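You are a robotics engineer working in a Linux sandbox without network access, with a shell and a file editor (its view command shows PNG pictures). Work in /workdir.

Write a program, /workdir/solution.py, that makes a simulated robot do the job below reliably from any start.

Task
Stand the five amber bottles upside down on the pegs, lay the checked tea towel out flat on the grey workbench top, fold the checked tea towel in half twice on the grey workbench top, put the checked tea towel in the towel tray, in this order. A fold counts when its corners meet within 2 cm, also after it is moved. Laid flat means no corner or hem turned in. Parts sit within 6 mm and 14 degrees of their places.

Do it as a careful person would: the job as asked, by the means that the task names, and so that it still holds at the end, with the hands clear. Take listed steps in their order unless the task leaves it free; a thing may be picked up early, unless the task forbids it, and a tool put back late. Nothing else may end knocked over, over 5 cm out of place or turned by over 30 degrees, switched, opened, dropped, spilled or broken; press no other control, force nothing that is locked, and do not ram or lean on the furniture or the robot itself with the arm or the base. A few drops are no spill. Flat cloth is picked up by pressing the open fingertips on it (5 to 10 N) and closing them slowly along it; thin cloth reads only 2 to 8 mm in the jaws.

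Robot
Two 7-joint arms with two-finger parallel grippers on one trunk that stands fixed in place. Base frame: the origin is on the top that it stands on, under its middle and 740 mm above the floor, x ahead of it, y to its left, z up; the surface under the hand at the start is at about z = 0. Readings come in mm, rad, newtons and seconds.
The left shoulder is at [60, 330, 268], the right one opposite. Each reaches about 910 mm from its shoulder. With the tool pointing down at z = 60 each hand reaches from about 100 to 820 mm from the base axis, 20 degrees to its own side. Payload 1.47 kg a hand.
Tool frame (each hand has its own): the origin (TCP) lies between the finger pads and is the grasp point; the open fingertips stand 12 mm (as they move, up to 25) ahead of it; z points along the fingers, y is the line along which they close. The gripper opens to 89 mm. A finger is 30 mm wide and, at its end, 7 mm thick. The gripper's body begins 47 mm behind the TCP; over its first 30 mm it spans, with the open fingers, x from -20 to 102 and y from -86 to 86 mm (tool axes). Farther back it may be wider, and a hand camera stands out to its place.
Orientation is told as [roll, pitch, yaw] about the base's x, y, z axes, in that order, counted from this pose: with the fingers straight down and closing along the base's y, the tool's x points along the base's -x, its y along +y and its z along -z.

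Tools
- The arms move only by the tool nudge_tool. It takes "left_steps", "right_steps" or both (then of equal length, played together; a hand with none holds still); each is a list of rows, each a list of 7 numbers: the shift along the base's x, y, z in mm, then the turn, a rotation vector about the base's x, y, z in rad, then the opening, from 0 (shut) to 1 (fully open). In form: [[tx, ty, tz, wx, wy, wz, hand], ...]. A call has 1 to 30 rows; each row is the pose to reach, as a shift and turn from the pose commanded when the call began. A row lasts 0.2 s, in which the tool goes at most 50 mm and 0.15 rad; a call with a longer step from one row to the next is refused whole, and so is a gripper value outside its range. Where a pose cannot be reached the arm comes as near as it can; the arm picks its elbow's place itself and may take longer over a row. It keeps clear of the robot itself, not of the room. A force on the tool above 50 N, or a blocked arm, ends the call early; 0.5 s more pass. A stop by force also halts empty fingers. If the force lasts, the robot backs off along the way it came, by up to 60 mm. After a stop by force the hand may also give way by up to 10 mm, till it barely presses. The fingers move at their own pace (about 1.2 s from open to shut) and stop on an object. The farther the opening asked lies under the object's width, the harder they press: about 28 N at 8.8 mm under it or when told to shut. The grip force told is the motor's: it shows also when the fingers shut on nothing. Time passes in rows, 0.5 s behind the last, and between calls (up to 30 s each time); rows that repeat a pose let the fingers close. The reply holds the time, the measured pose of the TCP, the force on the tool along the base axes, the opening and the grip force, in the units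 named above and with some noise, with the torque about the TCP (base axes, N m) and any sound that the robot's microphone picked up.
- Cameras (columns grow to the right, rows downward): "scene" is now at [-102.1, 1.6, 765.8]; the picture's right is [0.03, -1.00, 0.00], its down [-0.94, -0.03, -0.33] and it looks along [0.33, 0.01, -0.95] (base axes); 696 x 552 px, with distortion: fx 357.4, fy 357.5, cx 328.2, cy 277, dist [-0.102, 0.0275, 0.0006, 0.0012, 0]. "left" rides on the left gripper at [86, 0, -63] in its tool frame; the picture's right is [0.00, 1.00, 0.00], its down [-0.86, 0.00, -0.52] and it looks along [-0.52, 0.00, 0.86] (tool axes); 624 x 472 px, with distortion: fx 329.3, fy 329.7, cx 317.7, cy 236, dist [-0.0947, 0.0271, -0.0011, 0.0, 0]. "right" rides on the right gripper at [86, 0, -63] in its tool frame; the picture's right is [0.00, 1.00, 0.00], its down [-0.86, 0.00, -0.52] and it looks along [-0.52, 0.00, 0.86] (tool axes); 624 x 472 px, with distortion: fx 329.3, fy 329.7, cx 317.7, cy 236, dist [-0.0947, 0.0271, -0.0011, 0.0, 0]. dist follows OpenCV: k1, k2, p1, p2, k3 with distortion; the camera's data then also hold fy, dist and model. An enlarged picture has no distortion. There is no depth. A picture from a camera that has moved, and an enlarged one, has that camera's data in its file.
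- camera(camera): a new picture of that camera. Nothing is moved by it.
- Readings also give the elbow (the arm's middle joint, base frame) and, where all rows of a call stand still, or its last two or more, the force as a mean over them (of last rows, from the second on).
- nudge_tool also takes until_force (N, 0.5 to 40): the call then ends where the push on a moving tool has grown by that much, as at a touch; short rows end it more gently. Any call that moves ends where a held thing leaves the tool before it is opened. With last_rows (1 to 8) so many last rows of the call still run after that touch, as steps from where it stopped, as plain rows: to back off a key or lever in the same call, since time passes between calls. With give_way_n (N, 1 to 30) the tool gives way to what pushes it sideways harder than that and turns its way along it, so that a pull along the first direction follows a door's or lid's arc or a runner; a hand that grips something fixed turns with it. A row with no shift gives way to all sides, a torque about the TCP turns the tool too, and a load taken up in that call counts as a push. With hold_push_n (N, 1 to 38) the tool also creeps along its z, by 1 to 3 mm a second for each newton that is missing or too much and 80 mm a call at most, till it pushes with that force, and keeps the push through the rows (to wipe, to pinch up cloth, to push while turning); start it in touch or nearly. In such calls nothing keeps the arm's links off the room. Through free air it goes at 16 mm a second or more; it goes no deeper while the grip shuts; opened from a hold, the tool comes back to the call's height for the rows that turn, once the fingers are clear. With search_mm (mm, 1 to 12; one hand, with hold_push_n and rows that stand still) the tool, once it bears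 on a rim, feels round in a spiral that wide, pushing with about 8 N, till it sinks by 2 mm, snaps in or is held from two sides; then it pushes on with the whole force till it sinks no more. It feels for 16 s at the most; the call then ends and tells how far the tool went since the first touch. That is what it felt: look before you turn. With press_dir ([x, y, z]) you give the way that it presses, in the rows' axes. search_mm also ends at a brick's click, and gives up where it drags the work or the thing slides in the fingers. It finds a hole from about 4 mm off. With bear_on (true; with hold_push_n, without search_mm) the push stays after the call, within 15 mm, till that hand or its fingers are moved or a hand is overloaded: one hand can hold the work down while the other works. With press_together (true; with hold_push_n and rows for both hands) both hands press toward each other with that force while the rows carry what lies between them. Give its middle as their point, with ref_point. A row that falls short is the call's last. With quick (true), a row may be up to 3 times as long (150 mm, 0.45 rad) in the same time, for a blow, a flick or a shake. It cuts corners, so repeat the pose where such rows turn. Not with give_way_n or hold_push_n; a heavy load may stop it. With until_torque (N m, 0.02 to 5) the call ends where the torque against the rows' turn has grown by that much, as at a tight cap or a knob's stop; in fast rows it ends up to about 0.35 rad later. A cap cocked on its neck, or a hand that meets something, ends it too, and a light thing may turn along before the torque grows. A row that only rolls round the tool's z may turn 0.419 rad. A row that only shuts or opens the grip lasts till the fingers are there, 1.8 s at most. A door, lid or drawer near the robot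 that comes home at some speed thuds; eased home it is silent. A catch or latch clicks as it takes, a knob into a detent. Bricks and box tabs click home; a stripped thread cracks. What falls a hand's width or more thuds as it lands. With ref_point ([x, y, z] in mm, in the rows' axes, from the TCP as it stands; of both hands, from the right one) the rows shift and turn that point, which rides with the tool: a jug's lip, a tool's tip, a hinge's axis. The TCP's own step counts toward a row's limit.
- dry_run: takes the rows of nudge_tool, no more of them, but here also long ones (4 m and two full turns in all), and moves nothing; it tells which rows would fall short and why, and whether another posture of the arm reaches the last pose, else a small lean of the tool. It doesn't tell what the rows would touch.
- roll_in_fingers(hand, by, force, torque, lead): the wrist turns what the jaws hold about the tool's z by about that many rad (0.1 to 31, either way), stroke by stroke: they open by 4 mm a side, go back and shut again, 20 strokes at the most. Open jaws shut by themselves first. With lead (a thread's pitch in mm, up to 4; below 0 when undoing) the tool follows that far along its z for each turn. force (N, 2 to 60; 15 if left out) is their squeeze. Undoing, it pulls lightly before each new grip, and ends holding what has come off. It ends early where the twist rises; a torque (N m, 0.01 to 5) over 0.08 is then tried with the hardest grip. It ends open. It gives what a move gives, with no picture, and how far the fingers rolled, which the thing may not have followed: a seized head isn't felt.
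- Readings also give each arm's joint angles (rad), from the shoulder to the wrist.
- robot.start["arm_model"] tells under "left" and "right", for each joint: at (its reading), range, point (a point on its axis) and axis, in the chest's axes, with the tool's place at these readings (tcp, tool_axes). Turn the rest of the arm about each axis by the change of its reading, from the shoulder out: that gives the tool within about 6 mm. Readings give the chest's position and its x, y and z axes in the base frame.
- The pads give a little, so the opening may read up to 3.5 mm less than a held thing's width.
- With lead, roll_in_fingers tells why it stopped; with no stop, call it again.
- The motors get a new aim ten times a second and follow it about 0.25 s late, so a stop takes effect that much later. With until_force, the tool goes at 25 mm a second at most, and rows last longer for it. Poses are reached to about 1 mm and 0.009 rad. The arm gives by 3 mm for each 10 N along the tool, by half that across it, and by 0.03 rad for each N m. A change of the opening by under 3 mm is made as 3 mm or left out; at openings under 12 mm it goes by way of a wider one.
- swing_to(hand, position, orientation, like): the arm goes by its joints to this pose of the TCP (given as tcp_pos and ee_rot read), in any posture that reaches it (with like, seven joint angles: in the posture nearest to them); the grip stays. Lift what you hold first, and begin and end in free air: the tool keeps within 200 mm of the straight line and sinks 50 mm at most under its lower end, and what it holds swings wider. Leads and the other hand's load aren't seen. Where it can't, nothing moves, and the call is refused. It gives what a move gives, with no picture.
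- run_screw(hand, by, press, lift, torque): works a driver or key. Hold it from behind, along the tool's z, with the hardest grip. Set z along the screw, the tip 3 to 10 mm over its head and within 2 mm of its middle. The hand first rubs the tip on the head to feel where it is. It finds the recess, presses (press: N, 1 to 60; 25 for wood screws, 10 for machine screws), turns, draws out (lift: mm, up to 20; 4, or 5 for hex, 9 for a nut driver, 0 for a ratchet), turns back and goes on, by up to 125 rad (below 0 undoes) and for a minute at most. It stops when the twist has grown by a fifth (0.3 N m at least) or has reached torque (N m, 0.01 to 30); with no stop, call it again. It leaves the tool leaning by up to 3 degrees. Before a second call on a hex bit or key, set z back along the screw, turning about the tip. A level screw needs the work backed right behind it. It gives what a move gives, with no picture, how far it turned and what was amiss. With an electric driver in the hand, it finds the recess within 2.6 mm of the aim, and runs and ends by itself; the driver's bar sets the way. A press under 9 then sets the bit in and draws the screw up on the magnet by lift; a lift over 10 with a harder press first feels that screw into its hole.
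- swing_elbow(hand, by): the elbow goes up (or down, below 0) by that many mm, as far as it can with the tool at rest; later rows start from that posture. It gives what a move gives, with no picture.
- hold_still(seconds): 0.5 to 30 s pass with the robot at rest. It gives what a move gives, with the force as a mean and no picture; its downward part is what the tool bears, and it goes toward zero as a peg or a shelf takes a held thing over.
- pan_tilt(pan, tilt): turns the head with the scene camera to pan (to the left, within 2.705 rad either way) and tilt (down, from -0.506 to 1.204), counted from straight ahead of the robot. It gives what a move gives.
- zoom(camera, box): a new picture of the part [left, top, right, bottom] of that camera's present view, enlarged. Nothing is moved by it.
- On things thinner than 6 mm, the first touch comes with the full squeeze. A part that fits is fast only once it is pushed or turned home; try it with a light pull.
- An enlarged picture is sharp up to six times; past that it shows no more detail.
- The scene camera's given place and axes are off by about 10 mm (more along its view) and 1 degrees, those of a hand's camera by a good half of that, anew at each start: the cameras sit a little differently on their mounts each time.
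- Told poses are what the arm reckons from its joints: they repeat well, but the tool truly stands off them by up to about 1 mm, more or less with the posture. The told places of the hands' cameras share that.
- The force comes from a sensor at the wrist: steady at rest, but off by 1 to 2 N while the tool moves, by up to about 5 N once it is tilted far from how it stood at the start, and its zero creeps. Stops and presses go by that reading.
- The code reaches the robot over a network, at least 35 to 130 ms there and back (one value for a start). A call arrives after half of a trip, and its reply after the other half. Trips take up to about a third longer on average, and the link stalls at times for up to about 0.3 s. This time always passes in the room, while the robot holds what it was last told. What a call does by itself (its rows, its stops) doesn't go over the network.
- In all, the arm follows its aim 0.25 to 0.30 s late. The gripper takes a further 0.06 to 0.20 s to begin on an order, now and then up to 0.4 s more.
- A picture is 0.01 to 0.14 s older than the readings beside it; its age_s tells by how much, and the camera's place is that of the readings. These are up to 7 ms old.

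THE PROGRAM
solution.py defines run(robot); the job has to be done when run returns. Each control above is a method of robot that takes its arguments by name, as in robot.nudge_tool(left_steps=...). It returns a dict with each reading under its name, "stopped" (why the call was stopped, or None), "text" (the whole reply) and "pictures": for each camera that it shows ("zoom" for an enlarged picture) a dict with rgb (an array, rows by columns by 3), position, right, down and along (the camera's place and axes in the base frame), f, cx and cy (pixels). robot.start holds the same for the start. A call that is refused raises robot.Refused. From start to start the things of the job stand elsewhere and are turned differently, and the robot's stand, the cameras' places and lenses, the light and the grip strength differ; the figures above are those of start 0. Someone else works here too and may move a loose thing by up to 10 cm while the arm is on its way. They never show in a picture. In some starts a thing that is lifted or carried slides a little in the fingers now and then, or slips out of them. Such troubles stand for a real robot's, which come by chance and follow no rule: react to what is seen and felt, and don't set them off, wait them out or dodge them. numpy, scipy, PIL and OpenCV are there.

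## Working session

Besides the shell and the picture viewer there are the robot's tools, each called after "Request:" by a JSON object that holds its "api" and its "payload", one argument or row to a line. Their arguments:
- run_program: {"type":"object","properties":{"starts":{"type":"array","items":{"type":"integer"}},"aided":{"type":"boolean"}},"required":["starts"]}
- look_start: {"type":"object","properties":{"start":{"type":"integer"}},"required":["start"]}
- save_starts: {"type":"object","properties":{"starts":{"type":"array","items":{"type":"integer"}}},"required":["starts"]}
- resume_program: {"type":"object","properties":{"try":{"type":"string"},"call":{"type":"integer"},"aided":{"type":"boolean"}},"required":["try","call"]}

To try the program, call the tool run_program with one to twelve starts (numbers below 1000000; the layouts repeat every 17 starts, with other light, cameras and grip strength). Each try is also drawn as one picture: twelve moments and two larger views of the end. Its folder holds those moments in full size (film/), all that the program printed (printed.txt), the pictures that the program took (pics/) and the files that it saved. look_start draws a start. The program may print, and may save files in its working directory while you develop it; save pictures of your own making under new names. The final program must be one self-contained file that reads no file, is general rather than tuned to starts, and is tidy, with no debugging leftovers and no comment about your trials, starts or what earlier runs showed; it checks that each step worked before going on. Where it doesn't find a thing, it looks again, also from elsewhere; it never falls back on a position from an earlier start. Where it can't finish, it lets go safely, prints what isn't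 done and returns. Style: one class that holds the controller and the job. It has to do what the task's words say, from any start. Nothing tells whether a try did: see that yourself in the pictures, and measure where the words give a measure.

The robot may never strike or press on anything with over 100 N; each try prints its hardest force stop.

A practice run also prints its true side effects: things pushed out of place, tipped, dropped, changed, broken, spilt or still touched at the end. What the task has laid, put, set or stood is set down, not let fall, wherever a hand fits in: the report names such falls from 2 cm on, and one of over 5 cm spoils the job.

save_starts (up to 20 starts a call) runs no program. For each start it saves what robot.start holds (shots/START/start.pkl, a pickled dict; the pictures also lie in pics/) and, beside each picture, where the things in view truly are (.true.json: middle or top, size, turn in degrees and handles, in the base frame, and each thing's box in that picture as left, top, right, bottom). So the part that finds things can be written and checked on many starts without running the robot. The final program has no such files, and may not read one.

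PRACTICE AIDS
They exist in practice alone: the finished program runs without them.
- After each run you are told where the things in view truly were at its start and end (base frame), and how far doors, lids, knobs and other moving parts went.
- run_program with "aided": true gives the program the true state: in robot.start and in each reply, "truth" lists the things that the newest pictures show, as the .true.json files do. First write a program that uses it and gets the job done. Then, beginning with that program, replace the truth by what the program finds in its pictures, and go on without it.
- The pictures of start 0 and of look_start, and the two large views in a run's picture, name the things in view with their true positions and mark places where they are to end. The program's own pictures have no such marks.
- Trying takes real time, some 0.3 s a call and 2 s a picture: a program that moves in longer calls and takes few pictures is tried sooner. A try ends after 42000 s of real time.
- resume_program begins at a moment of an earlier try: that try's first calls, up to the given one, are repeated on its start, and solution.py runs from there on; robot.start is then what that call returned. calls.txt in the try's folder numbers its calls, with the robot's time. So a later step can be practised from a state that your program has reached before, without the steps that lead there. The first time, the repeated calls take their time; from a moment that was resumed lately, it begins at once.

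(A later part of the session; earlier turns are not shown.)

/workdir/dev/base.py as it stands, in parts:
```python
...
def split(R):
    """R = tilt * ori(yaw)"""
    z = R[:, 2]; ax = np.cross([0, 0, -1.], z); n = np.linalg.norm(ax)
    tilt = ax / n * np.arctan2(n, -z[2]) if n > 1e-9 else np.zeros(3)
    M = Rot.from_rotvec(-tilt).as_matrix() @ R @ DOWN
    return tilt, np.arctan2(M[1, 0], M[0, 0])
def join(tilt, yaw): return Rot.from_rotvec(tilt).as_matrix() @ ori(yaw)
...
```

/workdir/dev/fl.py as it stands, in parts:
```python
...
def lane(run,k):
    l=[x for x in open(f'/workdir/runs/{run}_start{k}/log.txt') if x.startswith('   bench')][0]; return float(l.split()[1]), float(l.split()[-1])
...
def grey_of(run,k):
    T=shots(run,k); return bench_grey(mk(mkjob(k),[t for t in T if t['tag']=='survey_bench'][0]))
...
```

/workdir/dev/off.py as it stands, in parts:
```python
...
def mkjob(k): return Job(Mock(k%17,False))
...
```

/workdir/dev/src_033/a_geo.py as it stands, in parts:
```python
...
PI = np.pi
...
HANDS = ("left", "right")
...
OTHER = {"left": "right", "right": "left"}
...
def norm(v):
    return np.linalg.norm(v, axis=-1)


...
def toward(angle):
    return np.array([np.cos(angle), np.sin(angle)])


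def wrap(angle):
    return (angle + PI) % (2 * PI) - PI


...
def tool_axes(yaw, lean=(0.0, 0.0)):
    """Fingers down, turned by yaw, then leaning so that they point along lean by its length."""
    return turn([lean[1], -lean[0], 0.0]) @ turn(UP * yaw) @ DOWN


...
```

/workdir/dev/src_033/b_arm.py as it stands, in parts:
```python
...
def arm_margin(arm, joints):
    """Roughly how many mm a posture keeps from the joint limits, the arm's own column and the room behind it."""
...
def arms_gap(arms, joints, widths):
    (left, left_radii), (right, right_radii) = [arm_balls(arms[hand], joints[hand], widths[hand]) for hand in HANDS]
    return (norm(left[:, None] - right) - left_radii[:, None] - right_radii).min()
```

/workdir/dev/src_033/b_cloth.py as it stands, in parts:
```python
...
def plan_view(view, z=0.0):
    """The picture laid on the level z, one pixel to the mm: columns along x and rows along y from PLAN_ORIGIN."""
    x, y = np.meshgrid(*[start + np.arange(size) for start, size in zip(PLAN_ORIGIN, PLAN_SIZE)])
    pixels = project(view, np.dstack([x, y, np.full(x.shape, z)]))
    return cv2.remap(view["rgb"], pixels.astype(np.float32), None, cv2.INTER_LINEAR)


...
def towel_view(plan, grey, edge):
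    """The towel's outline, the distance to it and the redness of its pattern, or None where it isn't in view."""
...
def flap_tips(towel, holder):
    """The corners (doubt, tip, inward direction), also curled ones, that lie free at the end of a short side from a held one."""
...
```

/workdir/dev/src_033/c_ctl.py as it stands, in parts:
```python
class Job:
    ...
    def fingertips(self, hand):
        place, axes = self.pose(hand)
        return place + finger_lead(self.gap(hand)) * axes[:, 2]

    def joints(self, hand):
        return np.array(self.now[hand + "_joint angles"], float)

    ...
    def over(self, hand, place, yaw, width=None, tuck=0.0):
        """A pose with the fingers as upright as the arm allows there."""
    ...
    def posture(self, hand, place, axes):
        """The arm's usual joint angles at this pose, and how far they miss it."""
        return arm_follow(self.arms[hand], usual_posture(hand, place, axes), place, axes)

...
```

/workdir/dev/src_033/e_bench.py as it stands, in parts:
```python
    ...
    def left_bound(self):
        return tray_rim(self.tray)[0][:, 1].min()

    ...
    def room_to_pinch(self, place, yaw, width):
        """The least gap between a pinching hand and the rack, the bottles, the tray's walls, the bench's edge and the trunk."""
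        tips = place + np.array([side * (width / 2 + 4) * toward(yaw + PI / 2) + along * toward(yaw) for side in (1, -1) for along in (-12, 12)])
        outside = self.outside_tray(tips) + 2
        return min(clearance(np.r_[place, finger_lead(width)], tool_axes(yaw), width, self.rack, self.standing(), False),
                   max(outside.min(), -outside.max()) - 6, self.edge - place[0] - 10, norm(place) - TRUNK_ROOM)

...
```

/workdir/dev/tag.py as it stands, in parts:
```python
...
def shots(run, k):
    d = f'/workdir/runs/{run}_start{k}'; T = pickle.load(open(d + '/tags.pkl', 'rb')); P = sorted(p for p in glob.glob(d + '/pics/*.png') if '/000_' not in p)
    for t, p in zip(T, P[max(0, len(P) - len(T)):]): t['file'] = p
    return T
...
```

View /tmp/a.png

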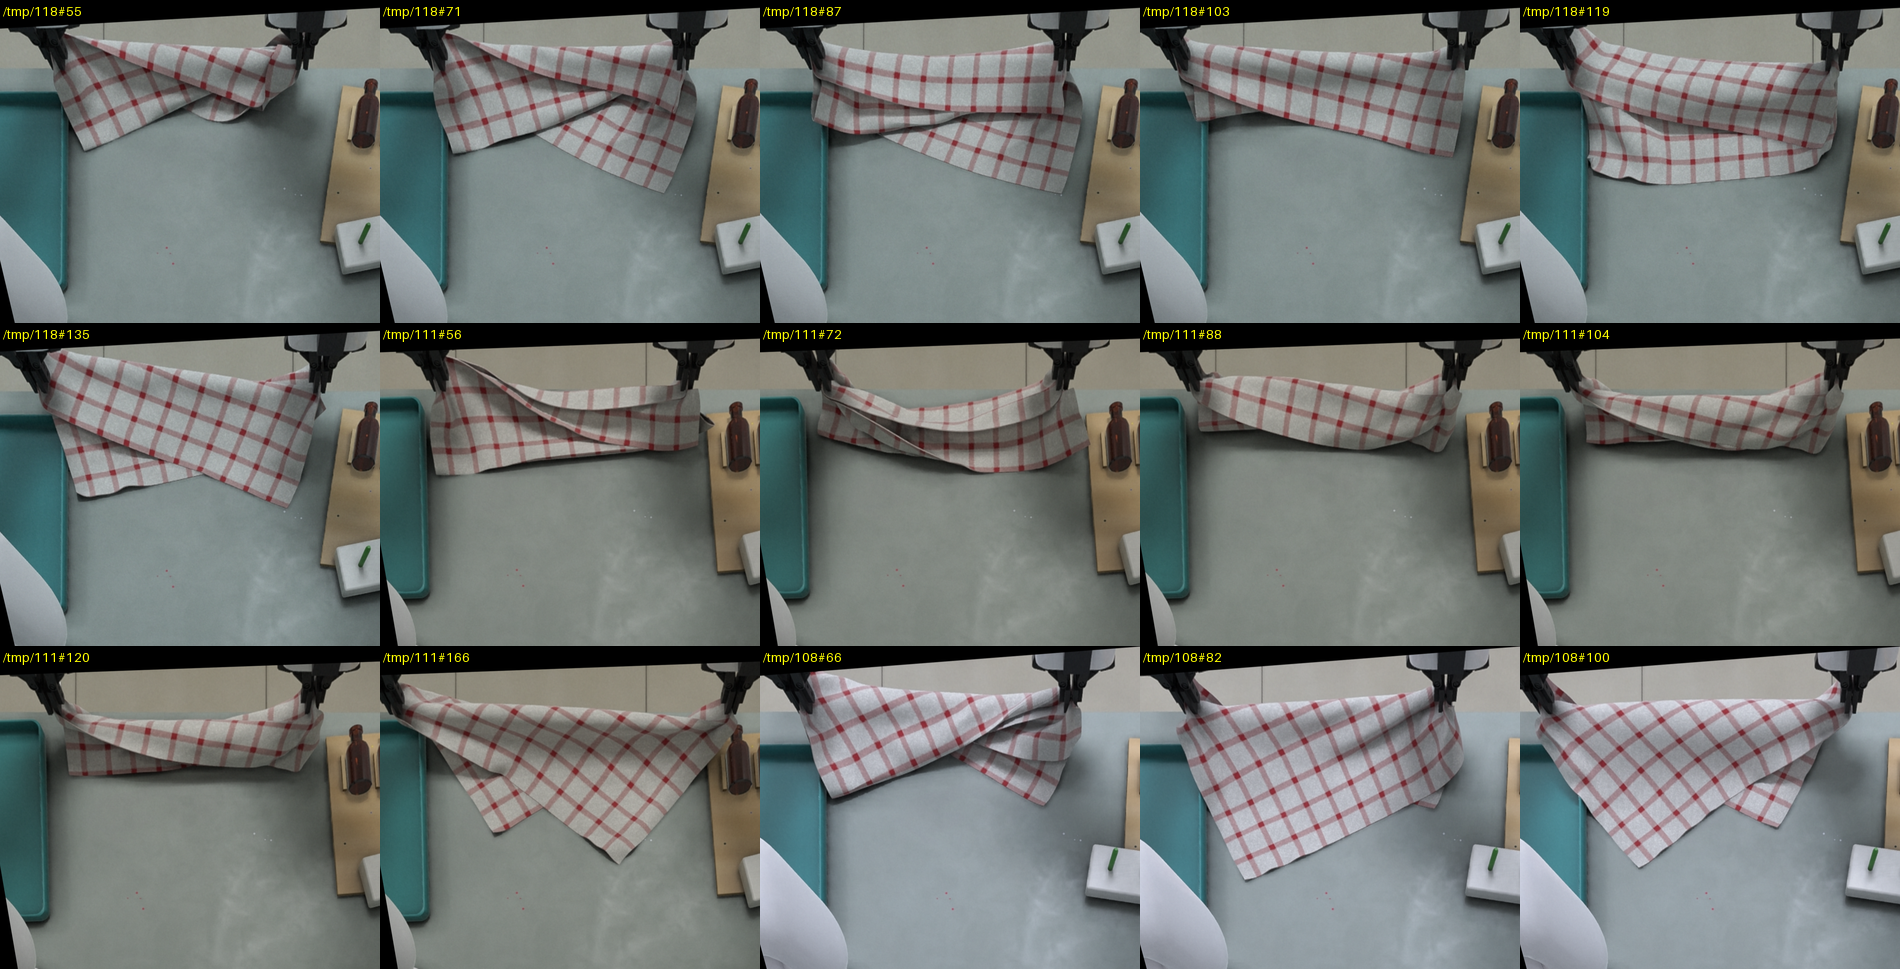

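```bash
cd /workdir; for k in 77 70; do echo == $k; sed -n '/STATE [12]/,$p' runs/033_start$k/log.txt | grep "^   \(T\|P\|state\|STATE\|aim\|push\|TROUBLE\)" | sed 's/, /,/g' | cut -c1-170 | head -52; done
```

```text
== 77
   STATE 1
   push [-32.6,2.4] -32.67
   T [[547,-112,3],[96,-113,1],[96,198,7],[536,190,21]] 0.99 spread 547.3
   push [15.4,16.38] 0.0
   P above [[547,-112,3],[96,-113,1],[96,198,7],[536,190,21]] [537,171,45] 80.3 [537,-91,45] 80.3
   P gripped [[541,-115,42],[98,-111,1],[99,198,7],[538,201,42]] [532,176,30] 1.9 [533,-95,30] 1.9
   P hang [[583,-122,432],[567,-119,-22],[576,190,-20],[584,193,429]] [590,168,419] 1.9 [590,-102,420] 1.9
   P drawn [[107,-120,45],[528,-120,6],[524,192,1],[104,193,42]] [97,168,34] 1.9 [95,-102,32] 1.9
   T [[72,-124,1],[528,-120,6],[524,192,1],[70,189,1]] 1.0 spread 552.5
   state 2 [[75,-124],[533,-118],[529,198],[73,191]] [458.6,315.6,456.3,314.5] [1.5,-0.8,5.9,0.6]
   P stroked [[72,-123,1],[530,-120,1],[526,192,0],[71,189,1]] [516,182,2] 15.5 [519,-102,3] 16.1
   T [[72,-123,1],[529,-120,5],[525,192,1],[71,189,1]] 1.0 spread 552.5
   state 2 [[75,-124],[534,-118],[530,198],[74,190]] [459.0,316.2,456.1,314.1] [1.5,-0.2,5.5,0.6]
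   STATE 2
   push [-8.16,-2.6] 0.0
   T [[90,-117,1],[546,-121,4],[547,190,-4],[94,195,1]] 1.0 spread 551.5
   push [10.4,14.4] 0.0
   T [[91,-115,1],[547,-122,4],[547,187,-11],[99,197,1]] 1.0 spread 550.0
   push [6.4,15.4] 0.0
   P above [[91,-115,1],[547,-122,4],[547,187,-11],[99,197,1]] [538,167,44] 80.3 [537,-95,45] 79.7
   P gripped [[95,-111,1],[538,-127,40],[540,188,35],[106,201,1]] [531,173,30] 11.5 [532,-99,30] 1.9
   T [[257,-108,1],[562,-126,246],[566,188,244],[267,202,1]] 0.67 spread 504.6
   aim [267.37,258.0] [6.58,17.86] 8.4
   P over [[257,-108,1],[274,-118,29],[281,193,25],[266,203,1]] [276,178,15] 12.1 [277,-92,14] 1.9
   T [[256,-107,1],[261,-120,2],[258,192,16],[266,203,1]] 0.51 spread 323.0
   state 3 [[262,-118],[494,-116],[491,203],[255,203]] [231.2,318.6,236.1,321.5] [1.1,3.4,-0.5,11.7]
   STATE 3
   P turned [[227,152,1],[214,147,2],[526,147,16],[538,138,1]] [502,33,-7] 80.9 [249,33,-7] 81.5
   T [[227,152,1],[214,148,2],[527,148,15],[538,138,1]] 0.5 spread 324.2
   state 4 [[218,-76],[546,-71],[540,156],[217,148]] [328.0,226.5,323.0,224.2] [4.4,-1.8,3.3,0.6]
   STATE 4
   push [3.4,3.4] 0.0
   T [[239,152,1],[227,149,2],[542,150,12],[551,138,-5]] 0.51 spread 324.3
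   push [13.22,14.6] 0.0
   T [[244,154,1],[233,151,2],[547,149,11],[552,138,-11]] 0.5 spread 319.5
   push [17.4,17.97] 0.0
   P above [[244,154,1],[233,151,2],[547,149,11],[552,138,-11]] [539,128,47] 80.3 [541,-38,50] 80.0
   P gripped [[249,149,1],[239,146,2],[538,152,43],[541,138,47]] [532,132,31] 2.8 [534,-43,34] 2.8
   T [[353,149,1],[342,145,2],[561,151,159],[562,136,165]] 0.36 spread 274.0
   aim [343.0,348.0] [16.3,20.29] -6.07
   P over [[350,149,1],[339,144,3],[360,145,30],[359,130,37]] [364,124,18] 2.8 [372,-48,21] 2.8
   T [[350,149,1],[340,145,1],[339,144,2],[341,130,15]] 0.26 spread 25.3
   state 5 [[349,-81],[511,-79],[508,150],[341,148]] [161.4,228.6,167.5,229.7] [5.3,2.5,2.0,2.4]
   STATE 5
   P turned [[466,-87,1],[477,-84,1],[478,-82,2],[477,-69,15]] [394,31,-6] 81.2 [470,-255,294] 21.7
   T [[466,-86,1],[477,-82,1],[478,-81,2],[477,-67,15]] 0.27 spread 26.0
   T [[466,-86,1],[477,-82,1],[478,-81,2],[477,-67,15]] 0.27 spread 26.0
   push [-52.76,-48.65] 0.0
   T [[529,-87,1],[540,-83,1],[542,-82,1],[541,-69,15]] 0.26 spread 25.8
   push [18.28,16.4] 0.0
   P above [[529,-87,1],[540,-83,1],[542,-82,1],[541,-69,15]] [538,106,47] 80.3 [541,-51,50] 80.0
   P gripped [[541,-83,1],[552,-78,1],[530,-85,23],[538,-69,39]] [533,110,30] 4.3 [534,-57,32] 1.9
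== 70
   STATE 2
   push [0.45,12.47] 16.81
   T [[115,-94,1],[559,-68,-1],[542,245,9],[91,210,1]] 0.98 spread 545.3
   push [14.75,20.4] 1.54
   T [[115,-94,1],[559,-67,-1],[541,246,9],[91,210,1]] 0.98 spread 545.1
   push [14.41,12.4] 0.96
   P above [[115,-94,1],[559,-67,-1],[541,246,9],[91,210,1]] [533,222,46] 80.4 [532,-40,45] 79.6
   P gripped [[115,-94,1],[541,-66,56],[532,248,39],[91,210,1]] [526,227,30] 2.1 [526,-43,29] 2.1
   T [[268,-86,1],[558,-65,261],[555,247,242],[251,216,1]] 0.66 spread 501.3
   aim [348.82,262.06] [12.54,16.03] -21.58
   P over [[257,-87,1],[271,-82,47],[360,220,26],[261,218,1]] [362,198,15] 2.1 [280,-63,15] 2.1
   T [[255,-88,1],[249,-76,2],[293,216,3],[255,215,1]] 0.5 spread 306.4
   state 3 [[252,-90],[476,-103],[484,218],[260,218]] [223.9,321.6,223.9,308.5] [2.9,3.1,0.6,1.0]
   STATE 3
   P turned [[213,214,1],[225,220,2],[523,189,1],[518,223,1]] [495,104,-7] 80.4 [242,105,-7] 80.8
   T [[213,214,1],[225,220,2],[523,188,1],[518,223,1]] 0.5 spread 311.1
   state 4 [[209,-7],[543,-6],[521,218],[211,218]] [334.6,225.4,309.8,225.2] [3.2,12.7,3.6,3.7]
   STATE 4
   push [-14.74,7.6] 0.0
   T [[243,234,1],[255,239,2],[554,179,1],[548,215,-11]] 0.5 spread 315.8
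   push [5.86,17.07] 0.0
   T [[254,242,1],[267,247,2],[566,172,-2],[552,212,-17]] 0.5 spread 319.8
   push [9.33,21.61] 0.0
   P above [[254,242,1],[267,247,2],[566,172,-2],[552,212,-17]] [533,182,46] 80.4 [536,17,50] 79.6
   P gripped [[265,247,1],[278,252,2],[547,167,70],[529,208,31]] [528,189,31] 3.6 [529,7,33] 2.7
   T [[365,248,1],[378,252,2],[556,167,189],[555,207,147]] 0.35 spread 280.0
   aim [353.0,462.77] [31.25,21.22] 28.82
   P over [[352,242,1],[364,246,2],[387,196,54],[383,234,21]] [382,216,19] 3.6 [486,40,22] 2.3
   T [[352,242,1],[364,246,2],[416,209,26],[393,235,6]] 0.26 spread 76.2
   state 5 [[359,21],[524,25],[507,257],[349,244]] [165.2,232.9,159.2,223.9] [1.0,6.5,-0.2,3.7]
   STATE 5
   P turned [[467,-6,1],[455,-8,2],[403,33,25],[425,6,8]] [388,104,-4] 80.8 [470,-185,295] 22.5
   T [[466,-5,1],[454,-8,2],[401,32,23],[423,6,6]] 0.25 spread 78.0
   T [[466,-5,1],[454,-8,2],[401,32,23],[423,6,6]] 0.25 spread 78.0
   push [-60.07,-66.17] 0.0
   T [[550,-3,-9],[542,-6,2],[489,29,17],[510,12,6]] 0.25 spread 73.6
   push [19.38,12.92] 0.0
   T [[555,2,-13],[550,-2,1],[494,31,15],[517,14,6]] 0.25 spread 73.1
   push [18.95,17.4] 0.0
   P above [[555,2,-13],[550,-2,1],[494,31,15],[517,14,6]] [534,187,47] 80.0 [537,30,50] 80.4
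   P gripped [[541,2,55],[535,-2,47],[481,36,25],[516,18,22]] [527,191,32] 2.7 [529,24,33] 3.1
   P hang3 [[250,271,216],[247,267,206],[316,236,42],[349,229,30]] [246,458,187] 2.7 [246,292,190] 3.1
   P down [[452,271,53],[450,267,43],[312,239,44],[345,231,40]] [447,457,24] 2.7 [448,293,28] 3.1
   T [[488,269,5],[475,267,7],[312,239,44],[345,231,40]] 0.37 spread 182.7
   state 6 [[233,253],[485,266],[463,499],[263,451]] [252.2,234.5,205.7,200.7] [32.3,3.5,5.0,27.6]
   STATE 0
   T [[485,344,5],[472,343,7],[308,313,44],[342,305,39]] 0.37 spread 183.9
   T [[485,344,5],[472,343,7],[308,313,44],[342,305,39]] 0.37 spread 183.9
   T [[485,344,5],[472,343,7],[308,313,44],[342,305,39]] 0.37 spread 183.9
   T [[485,344,5],[472,343,7],[308,313,44],[342,305,39]] 0.37 spread 183.9
   T [[485,344,5],[472,343,7],[308,313,44],[342,305,39]] 0.37 spread 183.9
   T [[485,344,5],[472,343,7],[308,313,44],[342,305,39]] 0.37 spread 183.9
```

```bash
cd /workdir; cat > /tmp/why.py <<'E'
import sys; sys.argv=['x']
exec(open('/workdir/dev/fl.py').read().split('\nif __name__')[0])
for run,k in (('033',108),('032',108),('033',109),('033',110),('033',85)):
    L=open(f'/workdir/runs/{run}_start{k}/log.txt').read().split('\n'); T=shots(run,k); g=grey_of(run,k); e,y=lane(run,k)
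    for i,l in enumerate(L):
        if 'see_towel' in l and 'take_flap' in L[i-1]:
            n=int(l.split()[0][1:]); t=[t for t in T if t['n']==n][0]; j=mkjob(k); v=mk(j,t); tw=towel_view(plan_view(v,1),g,e)
            holder=min(HANDS,key=j.gap); hand=OTHER[holder]; j.width={holder:0,hand:54}
            tr=eval([x for x in L[:i] if x.startswith('   tray')][-1][8:]); j.tray=np.array(tr)/[1,1,57.3]; j.edge=e; j.rack=np.array([300,-600,94,1.57,0,0])
            tips=sorted(flap_tips(tw,j.fingertips(holder)[:2]),key=lambda a:a[0])[:1] if tw else []
            print(run,k,n,holder,j.fingertips(holder).round(),'PINCHED' if any('pinch' in x for x in L[i+1:i+3]) else 'none',[(round(a,1),b.round(),round(c,2)) for a,b,c in tips],'wall',round(j.left_bound()))
            if tips and not any('pinch' in x for x in L[i+1:i+3]):
                d,tip,inw=tips[0]; place=tip+37*toward(inw)
                for sw in (PI/2,PI/4,3*PI/4):
                    for yaw in (inw+sw+PI/2,inw+sw-PI/2):
                        o=[]
                        for pose in ((np.r_[place,25],tool_axes(yaw)),j.over(hand,[*place,160],yaw)[:2]):
                            q,miss=j.posture(hand,*pose); o+=[round(arm_margin(j.arms[hand],q)),round(arms_gap(j.arms,{hand:q,holder:j.joints(holder)},{holder:0,hand:60})),round(miss)]
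                        print('     yaw %.2f room %.0f'%(wrap(yaw),j.room_to_pinch(place,yaw,46)),o)
E
python3 /tmp/why.py 2>&1 | cut -c1-170 | head -70
```

```text
033 108 86 left [484. 333.  60.] none [(np.float64(0.6), array([261., 285.]), np.float64(-0.35))] wall 343
     yaw 2.79 room 38 [224, 71, 0, 213, -13, 1]
     yaw -0.35 room 38 [224, 63, 0, 213, -13, 1]
     yaw 2.01 room 44 [201, 71, 0, 201, -13, 1]
     yaw -1.14 room 44 [224, 71, 0, 213, -13, 1]
     yaw -2.71 room 38 [224, 71, 0, 213, -13, 1]
     yaw 0.43 room 38 [188, 71, 0, 188, -13, 1]
033 108 104 left [484. 369.  60.] none [(np.float64(0.4), array([279., 267.]), np.float64(-0.12))] wall 343
     yaw 3.02 room 44 [233, 81, 0, 221, 8, 0]
     yaw -0.12 room 44 [233, 81, 0, 221, 8, 0]
     yaw 2.24 room 44 [233, 81, 0, 221, 8, 0]
     yaw -0.91 room 44 [233, 81, 0, 221, 8, 0]
     yaw -2.48 room 44 [233, 76, 0, 221, 8, 0]
     yaw 0.66 room 44 [109, 81, 0, 124, 8, 0]
033 108 122 left [484. 362.  59.] none [(np.float64(0.5), array([275., 268.]), np.float64(-0.16))] wall 343
     yaw 2.98 room 44 [231, 80, 0, 219, 6, 0]
     yaw -0.16 room 44 [231, 80, 0, 219, 6, 0]
     yaw 2.20 room 44 [231, 80, 0, 219, 6, 0]
     yaw -0.94 room 44 [231, 80, 0, 219, 6, 0]
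     yaw -2.51 room 44 [231, 76, 0, 219, 6, 0]
     yaw 0.63 room 44 [121, 80, 0, 124, 6, 0]
033 108 140 left [484. 362.  60.] none [(np.float64(0.2), array([275., 270.]), np.float64(-0.13))] wall 343
     yaw 3.01 room 44 [231, 78, 0, 219, 4, 0]
     yaw -0.13 room 44 [231, 78, 0, 219, 4, 0]
     yaw 2.22 room 44 [231, 78, 0, 219, 4, 0]
     yaw -0.92 room 44 [231, 78, 0, 219, 4, 0]
     yaw -2.49 room 44 [231, 76, 0, 219, 4, 0]
     yaw 0.65 room 44 [114, 78, 0, 124, 4, 0]
032 108 228 left [514. 331.  61.] none [(np.float64(1.2), array([318., 300.]), np.float64(-0.38))] wall 343
     yaw 2.76 room 23 [251, 51, 0, 235, -6, 0]
     yaw -0.38 room 23 [251, 51, 0, 235, -6, 0]
     yaw 1.97 room 31 [212, 51, 0, 212, -6, 0]
     yaw -1.17 room 31 [251, 51, 0, 235, -6, 0]
     yaw -2.74 room 23 [251, 47, 0, 235, -6, 0]
     yaw 0.40 room 23 [177, 51, 0, 177, -6, 0]
032 108 246 left [516. 353.  59.] none [(np.float64(1.3), array([323., 318.]), np.float64(-0.49))] wall 343
     yaw 2.65 room 9 [253, 51, 0, 234, 3, 0]
     yaw -0.49 room 9 [253, 51, 0, 234, 3, 0]
     yaw 1.86 room 19 [177, 51, 0, 177, 3, 0]
     yaw -1.28 room 19 [253, 51, 0, 234, 3, 0]
     yaw -2.85 room 9 [253, 48, 0, 234, 3, 0]
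     yaw 0.29 room 9 [211, 51, 0, 211, 3, 0]
032 108 264 right [515. -88.  61.] PINCHED [(np.float64(0.9), array([334.,  78.]), np.float64(0.04))] wall 343
032 108 301 left [514. 337.  61.] none [(np.float64(0.2), array([282., 263.]), np.float64(-0.27))] wall 342
     yaw 2.87 room 44 [233, 82, 0, 220, 4, 0]
     yaw -0.27 room 44 [233, 82, 0, 220, 4, 0]
     yaw 2.09 room 44 [233, 82, 0, 220, 4, 0]
     yaw -1.06 room 44 [233, 82, 0, 220, 4, 0]
     yaw -2.63 room 44 [233, 82, 0, 220, 4, 0]
     yaw 0.52 room 44 [151, 82, 0, 151, 4, 0]
032 108 319 left [514. 380.  60.] PINCHED [(np.float64(0.3), array([317., 238.]), np.float64(0.02))] wall 342
032 108 389 right [516. -54.  61.] PINCHED [(np.float64(4.8), array([359.,  43.]), np.float64(0.05))] wall 343
032 108 437 right [514. -52.  60.] none [(np.float64(2.3), array([249., -75.]), np.float64(-0.95))] wall 343
     yaw 2.19 room 44 [203, 90, 0, 172, 29, 0]
     yaw -0.95 room 44 [10, 90, 0, 124, 29, 0]
     yaw 1.41 room 44 [203, 90, 0, 172, 29, 0]
     yaw -1.73 room 44 [143, 90, 0, 143, 29, 0]
     yaw 2.98 room 44 [203, 90, 0, 172, 29, 0]
     yaw -0.16 room 44 [203, 90, 0, 172, 29, 0]
032 108 455 right [515. -67.  60.] none [] wall 343
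032 108 473 right [515. -46.  60.] PINCHED [(np.float64(0.5), array([273.,  29.]), np.float64(0.4))] wall 343
033 109 94 left [484. 333.  60.] PINCHED [(np.float64(2.5), array([343., 206.]), np.float64(-0.12))] wall 299
033 109 133 right [484. -98.  60.] PINCHED [(np.float64(2.8), array([314.,  35.]), np.float64(0.12))] wall 298
033 109 170 left [483. 301.  60.] PINCHED [(np.float64(3.2), array([272., 233.]), np.float64(-0.35))] wall 299
033 110 75 right [ 484. -264.   61.] PINCHED [(np.float64(0.1), array([ 271., -101.]), np.float64(0.05))] wall 171
033 85 87 left [484. 297.  60.] PINCHED [(np.float64(2.3), array([333., 220.]), np.float64(-0.28))] wall 269
033 85 143 left [484. 294.  60.] PINCHED [(np.float64(0.5), array([286., 196.]), np.float64(-0.3))] wall 270
```

```bash
cd /workdir; python3 - <<'E'
import re,glob
for d in sorted(glob.glob('/workdir/runs/03[0-3]_start*')):
    L=open(d+'/log.txt').read().split('\n'); st=None; out=[]
    for i,l in enumerate(L):
        if l.startswith('   STATE'): st=l.split()[1]
        if ' take_hem nudge' in l: out.append(st+':'+'/'.join(re.findall(r' w([\d.]+)',l)))
    if any(o[0]=='5' for o in out): print(d[-12:],' '.join(o for o in out if o[0] in '245'))
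E
for k in 110 53 75 93 114; do grep "smooth_corners" runs/033_start$k/log.txt | sed 's/ q\[[^]]*\]//g; s/\]\[[^]]*\]/]/g' | awk 'NR%3!=1' | cut -c1-150; done
```

```text
/030_start68 2:2.0/2.0 4:2.3/2.3 5:3.1/4.3
/030_start69 2:1.9/1.9 4:2.3/2.3 5:4.6/4.2
/030_start70 2:2.3/6.3 4:2.7/2.3 5:9.7/4.0
/030_start72 2:2.1/2.1 4:2.8/2.4 5:4.5/3.8
/030_start73 2:1.6/2.0 4:2.4/2.4 5:4.4/4.4
/030_start75 2:2.0/2.0 4:2.4/2.4 5:4.4/4.4
/030_start76 2:2.0/2.0 4:2.4/2.4 5:4.4/4.4
/030_start77 2:1.9/1.9 4:2.5/2.5 5:4.3/4.3
/030_start83 2:2.1/2.1 4:2.9/2.5 5:4.4/4.0
031_start100 2:2.1/2.1 4:2.3/2.3 5:4.4/3.9
/031_start86 2:2.0/2.0 4:2.3/2.3 5:4.3/4.1
/031_start87 2:1.6/2.0 4:2.9/2.3 5:4.4/4.0
/031_start89 2:11.9/2.2 4:2.5/2.5 5:4.3/4.0
/031_start90 2:1.9/1.9 4:2.2/2.2 5:4.4/4.4
/031_start96 2:1.9/1.9 4:2.9/2.4 5:4.3/4.1
/031_start99 2:2.2/2.2 4:2.5/2.5 5:4.3/4.0
032_start102 2:1.9/1.9 4:2.4/2.4 5:4.3/4.1
032_start103 2:2.1/2.1 4:2.7/2.3 5:4.4/3.1
032_start105 2:2.0/2.0 4:2.8/2.5 5:4.5/3.9
032_start106 2:2.0/2.0 4:2.8/2.8 5:4.4/4.4
032_start109 2:2.0/2.0 2:2.0/2.0 4:2.8/2.5 5:4.5/2.5
032_start110 2:1.9/3.2 4:2.6/3.2 5:4.5/3.2
032_start112 2:2.0/2.0 4:2.7/2.4 5:4.8/4.4
032_start114 2:2.0/2.0 4:2.7/2.4 5:4.4/4.4
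032_start115 2:2.0/2.0 4:2.9/2.3 5:4.3/3.6
033_start110 2:1.9/1.9 4:3.2/2.9 5:4.5/3.5
033_start114 2:2.0/2.0 4:2.7/2.7 5:4.4/4.1
/033_start53 2:1.9/1.9 4:2.7/2.7 5:4.6/4.6
/033_start70 2:2.1/2.1 4:3.6/2.7 5:2.7/3.1
/033_start75 2:2.0/2.0 4:2.4/2.4 5:4.0/4.0
/033_start77 2:11.5/1.9 4:2.8/2.8 5:4.3/1.9
/033_start93 2:2.1/2.1 4:2.3/2.3 5:3.1/4.0
#91 smooth_corners nudge t=194.8 r28  l[526.3, 105.3, 29.4] F[0.1, 0.0, 0.2] w16.0 r[525.5, -185.7, 28.6] F[0.3, -0.1, 0.1] w16.3
#92 smooth_corners nudge t=196.1 r10  l[527.4, 104.2, 26.9] F[-1.6, 1.0, 8.9] w16.0 r[526.6, -185.1, 27.0] F[-2.0, -0.6, 9.8] w16.3
#118 smooth_corners nudge t=248.1 r38  l[489.9, 81.2, 28.4] F[0.0, -0.1, -0.2] w16.0 r[491.7, -203.5, 29.2] F[0.0, -0.1, 0.0] w16.0
#119 smooth_corners nudge t=249.4 r17  l[490.6, 80.4, 26.5] F[-1.8, 1.3, 9.4] w16.0 r[492.9, -202.5, 27.0] F[-1.8, -0.1, 8.1] w16.0
#149 smooth_corners nudge t=308.5 r28  l[489.7, 105.9, 28.5] F[0.4, -0.1, -0.1] w16.0 r[501.1, -180.3, 28.9] F[0.1, 0.3, 0.2] w16.0
#150 smooth_corners nudge t=309.8 r13  l[489.5, 105.4, 25.2] F[-3.4, 2.2, 9.0] w16.0 r[502.9, -179.7, 26.9] F[-2.0, -0.4, 9.0] w16.0
#176 smooth_corners nudge t=363.9 r26  l[491.2, 106.1, 29.2] F[0.2, 0.1, 0.4] w16.0 r[506.5, -180.3, 29.4] F[0.4, 0.2, 0.2] w16.0
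#177 smooth_corners nudge t=365.2 r13  l[492.0, 105.5, 26.5] F[-1.7, 1.5, 8.0] w16.0 r[506.8, -179.6, 26.8] F[-1.5, 0.3, 7.8] w16.0
#91 smooth_corners nudge t=198.0 r30  l[517.9, 209.3, 28.8] F[-0.1, -0.1, 0.6] w15.6 r[523.8, -69.2, 29.1] F[-0.4, -0.1, -0.2] w15.6
#92 smooth_corners nudge t=199.2 r11  l[519.4, 208.6, 26.6] F[-2.1, 0.8, 9.5] w15.6 r[525.1, -68.4, 27.0] F[-1.9, -1.1, 8.5] w15.6
#122 smooth_corners nudge t=257.5 r44  l[505.6, 210.3, 28.7] F[-0.1, 0.2, 0.2] w16.0 r[490.3, -69.3, 28.6] F[-0.5, 0.3, 0.3] w16.0
#123 smooth_corners nudge t=258.7 r18  l[507.1, 209.3, 26.4] F[-1.9, 0.0, 8.1] w16.0 r[491.2, -68.1, 26.7] F[-2.3, -0.3, 7.5] w16.0
#107 smooth_corners nudge t=229.9 r36  l[519.4, 228.0, 28.8] F[-0.1, -0.1, -0.4] w16.0 r[529.2, -60.6, 28.5] F[0.3, 0.8, 0.1] w16.4
#108 smooth_corners nudge t=231.1 r20  l[520.9, 227.7, 27.2] F[-1.3, 0.4, 7.2] w16.0 r[531.0, -59.0, 27.5] F[-1.8, -0.6, 8.7] w16.4
#138 smooth_corners nudge t=287.0 r29  l[513.8, 201.3, 28.8] F[0.0, -0.3, -0.3] w16.0 r[516.0, -83.4, 28.7] F[0.3, 0.7, -0.2] w15.6
#139 smooth_corners nudge t=288.4 r13  l[515.7, 200.8, 27.3] F[-2.2, 0.6, 9.7] w15.6 r[517.8, -82.1, 27.4] F[-1.2, -0.3, 8.0] w16.0
#91 smooth_corners nudge t=186.0 r30  l[502.0, 84.8, 28.7] F[0.0, -0.5, 0.7] w16.4 r[483.2, -200.2, 29.4] F[0.2, 0.9, 0.5] w16.0
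#92 smooth_corners nudge t=187.1 r12  l[502.5, 83.9, 27.7] F[-1.3, 0.1, 6.9] w16.4 r[484.1, -199.5, 27.3] F[-1.1, 0.3, 6.8] w16.4
#128 smooth_corners nudge t=252.6 r39  l[460.6, 56.2, 28.6] F[0.1, -0.2, -0.2] w16.4 r[449.4, -221.2, 28.5] F[0.2, 0.2, 0.4] w16.4
#129 smooth_corners nudge t=253.8 r20  l[461.6, 54.8, 27.0] F[-1.7, 1.3, 9.3] w16.4 r[450.2, -220.8, 26.4] F[-1.8, -0.5, 9.2] w16.4
#159 smooth_corners nudge t=312.7 r26  l[518.2, 81.0, 28.6] F[-0.1, 0.1, -0.1] w16.0 r[512.3, -205.0, 28.9] F[0.2, 0.2, 1.0] w16.0
#160 smooth_corners nudge t=313.9 r10  l[519.5, 80.1, 27.1] F[-2.1, 0.4, 8.2] w15.5 r[512.7, -204.7, 26.5] F[-0.3, 0.1, 6.2] w15.5
#84 smooth_corners nudge t=175.5 r25  l[528.1, 176.3, 28.9] F[0.3, 0.1, 0.2] w16.0 r[528.1, -99.1, 28.8] F[0.1, 0.0, -0.1] w15.6
#85 smooth_corners nudge t=176.8 r11  l[529.4, 175.7, 26.9] F[-1.5, 0.0, 8.3] w16.0 r[528.7, -98.7, 26.9] F[-1.8, -1.4, 8.7] w15.6
#109 smooth_corners nudge t=223.4 r25  l[527.0, 194.6, 28.9] F[0.1, -0.1, 0.0] w15.6 r[527.8, -93.3, 29.5] F[0.1, 0.1, 0.2] w15.6
#110 smooth_corners nudge t=224.7 r15  l[528.9, 194.1, 26.9] F[-2.1, 1.1, 9.0] w15.6 r[529.2, -92.4, 26.7] F[-1.7, -1.0, 9.0] w15.6
#140 smooth_corners nudge t=283.8 r39  l[492.5, 233.2, 28.1] F[0.1, 0.0, -0.5] w16.0 r[509.3, -51.2, 28.8] F[0.1, 0.1, 0.0] w15.6
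#141 smooth_corners nudge t=285.1 r18  l[494.5, 233.2, 26.9] F[-1.9, 0.9, 7.7] w16.0 r[510.5, -50.6, 26.8] F[-0.8, -0.8, 7.1] w16.0
```

```bash
cd /workdir; python3 - <<'E'
import re,glob,numpy as np
R=[]
for d in sorted(glob.glob('/workdir/runs/03[03]_start*')):
    L=open(d+'/log.txt').read().split('\n'); first=False; last=None
    for i,l in enumerate(L):
        if l.startswith('   STATE 0'): first=True; n=0; hand=None
        if l.startswith('   pinch') and first:
            m=re.match(r'   pinch (\w+) (\[.*\]) (\S+)',l)
            if hand in (None,m[1]):
                hand=m[1]; p=np.array(eval(m[2])); yaw=float(m[3]); T=[x for x in L[:i] if x.startswith('   T ')][-1]; c=np.array(eval(T[5:T.index(']]')+2]))[:,:2]
                k=np.linalg.norm(c-p,axis=1).argmin(); inw=np.arctan2(*(p-c[k])[::-1]); s=(1 if hand=='left' else -1)*((yaw-inw+np.pi)%(2*np.pi)-np.pi)
                g=[re.findall(r' w([\d.]+)',x) for x in L[i:i+8] if 'pinch_corner nudge' in x][:1]
                last=(d[-12:],hand,int(k),int(np.linalg.norm(c[k]-p)),round(s,1),g)
        if l.startswith('   diagonal') and first: first=False; R.append((last[4]<0,float(l.split()[1]),last))
for r in sorted(R): print(r)
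E
```

```text
(np.False_, 331.9, ('033_start118', 'right', 0, 18, np.float64(1.4), [['6.8']]))
(np.False_, 344.8, ('033_start111', 'right', 0, 38, np.float64(2.1), [['5.1']]))
(np.False_, 354.9, ('033_start108', 'right', 0, 37, np.float64(1.6), [['4.0']]))
(np.False_, 361.4, ('033_start111', 'right', 0, 38, np.float64(1.6), [['3.6']]))
(np.False_, 369.01, ('/033_start85', 'right', 3, 37, np.float64(1.6), [['4.0']]))
(np.False_, 372.11, ('033_start118', 'right', 0, 38, np.float64(1.6), [['3.5']]))
(np.False_, 373.71, ('/033_start53', 'right', 0, 38, np.float64(1.6), [['2.7']]))
(np.False_, 385.5, ('/033_start70', 'right', 0, 37, np.float64(1.6), [['3.6']]))
(np.False_, 387.2, ('/030_start71', 'right', 3, 33, np.float64(2.3), [['3.9']]))
(np.False_, 388.9, ('/033_start77', 'right', 0, 39, np.float64(1.5), [['4.0']]))
(np.False_, 392.6, ('/033_start85', 'right', 0, 39, np.float64(1.5), [['2.5']]))
(np.False_, 394.8, ('/033_start75', 'right', 0, 39, np.float64(1.5), [['3.2']]))
(np.False_, 402.1, ('/033_start93', 'right', 0, 38, np.float64(1.5), [['4.0']]))
(np.False_, 402.8, ('033_start109', 'right', 0, 38, np.float64(1.6), [['4.0']]))
(np.False_, 409.4, ('033_start109', 'right', 3, 24, np.float64(0.3), [['3.5']]))
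(np.False_, 431.0, ('033_start109', 'right', 2, 26, np.float64(1.2), [['8.8']]))
(np.False_, 448.2, ('/030_start77', 'right', 1, 37, np.float64(1.6), [['10.8']]))
(np.False_, 471.6, ('/033_start85', 'right', 2, 35, np.float64(1.6), [['3.2']]))
(np.False_, 489.9, ('033_start114', 'right', 0, 38, np.float64(1.6), [['3.2']]))
(np.False_, 504.31, ('/030_start74', 'right', 0, 24, np.float64(2.9), [['2.7']]))
(np.True_, 270.41, ('/033_start70', 'left', 2, 74, np.float64(-0.2), [['6.1']]))
(np.True_, 372.7, ('/030_start82', 'right', 3, 61, np.float64(-1.2), [['4.7']]))
(np.True_, 377.6, ('033_start108', 'right', 1, 28, np.float64(-1.1), [['7.3']]))
(np.True_, 425.3, ('/030_start71', 'right', 3, 32, np.float64(-1.6), [['5.2']]))
(np.True_, 431.3, ('033_start110', 'right', 3, 33, np.float64(-0.4), [['3.2']]))
```

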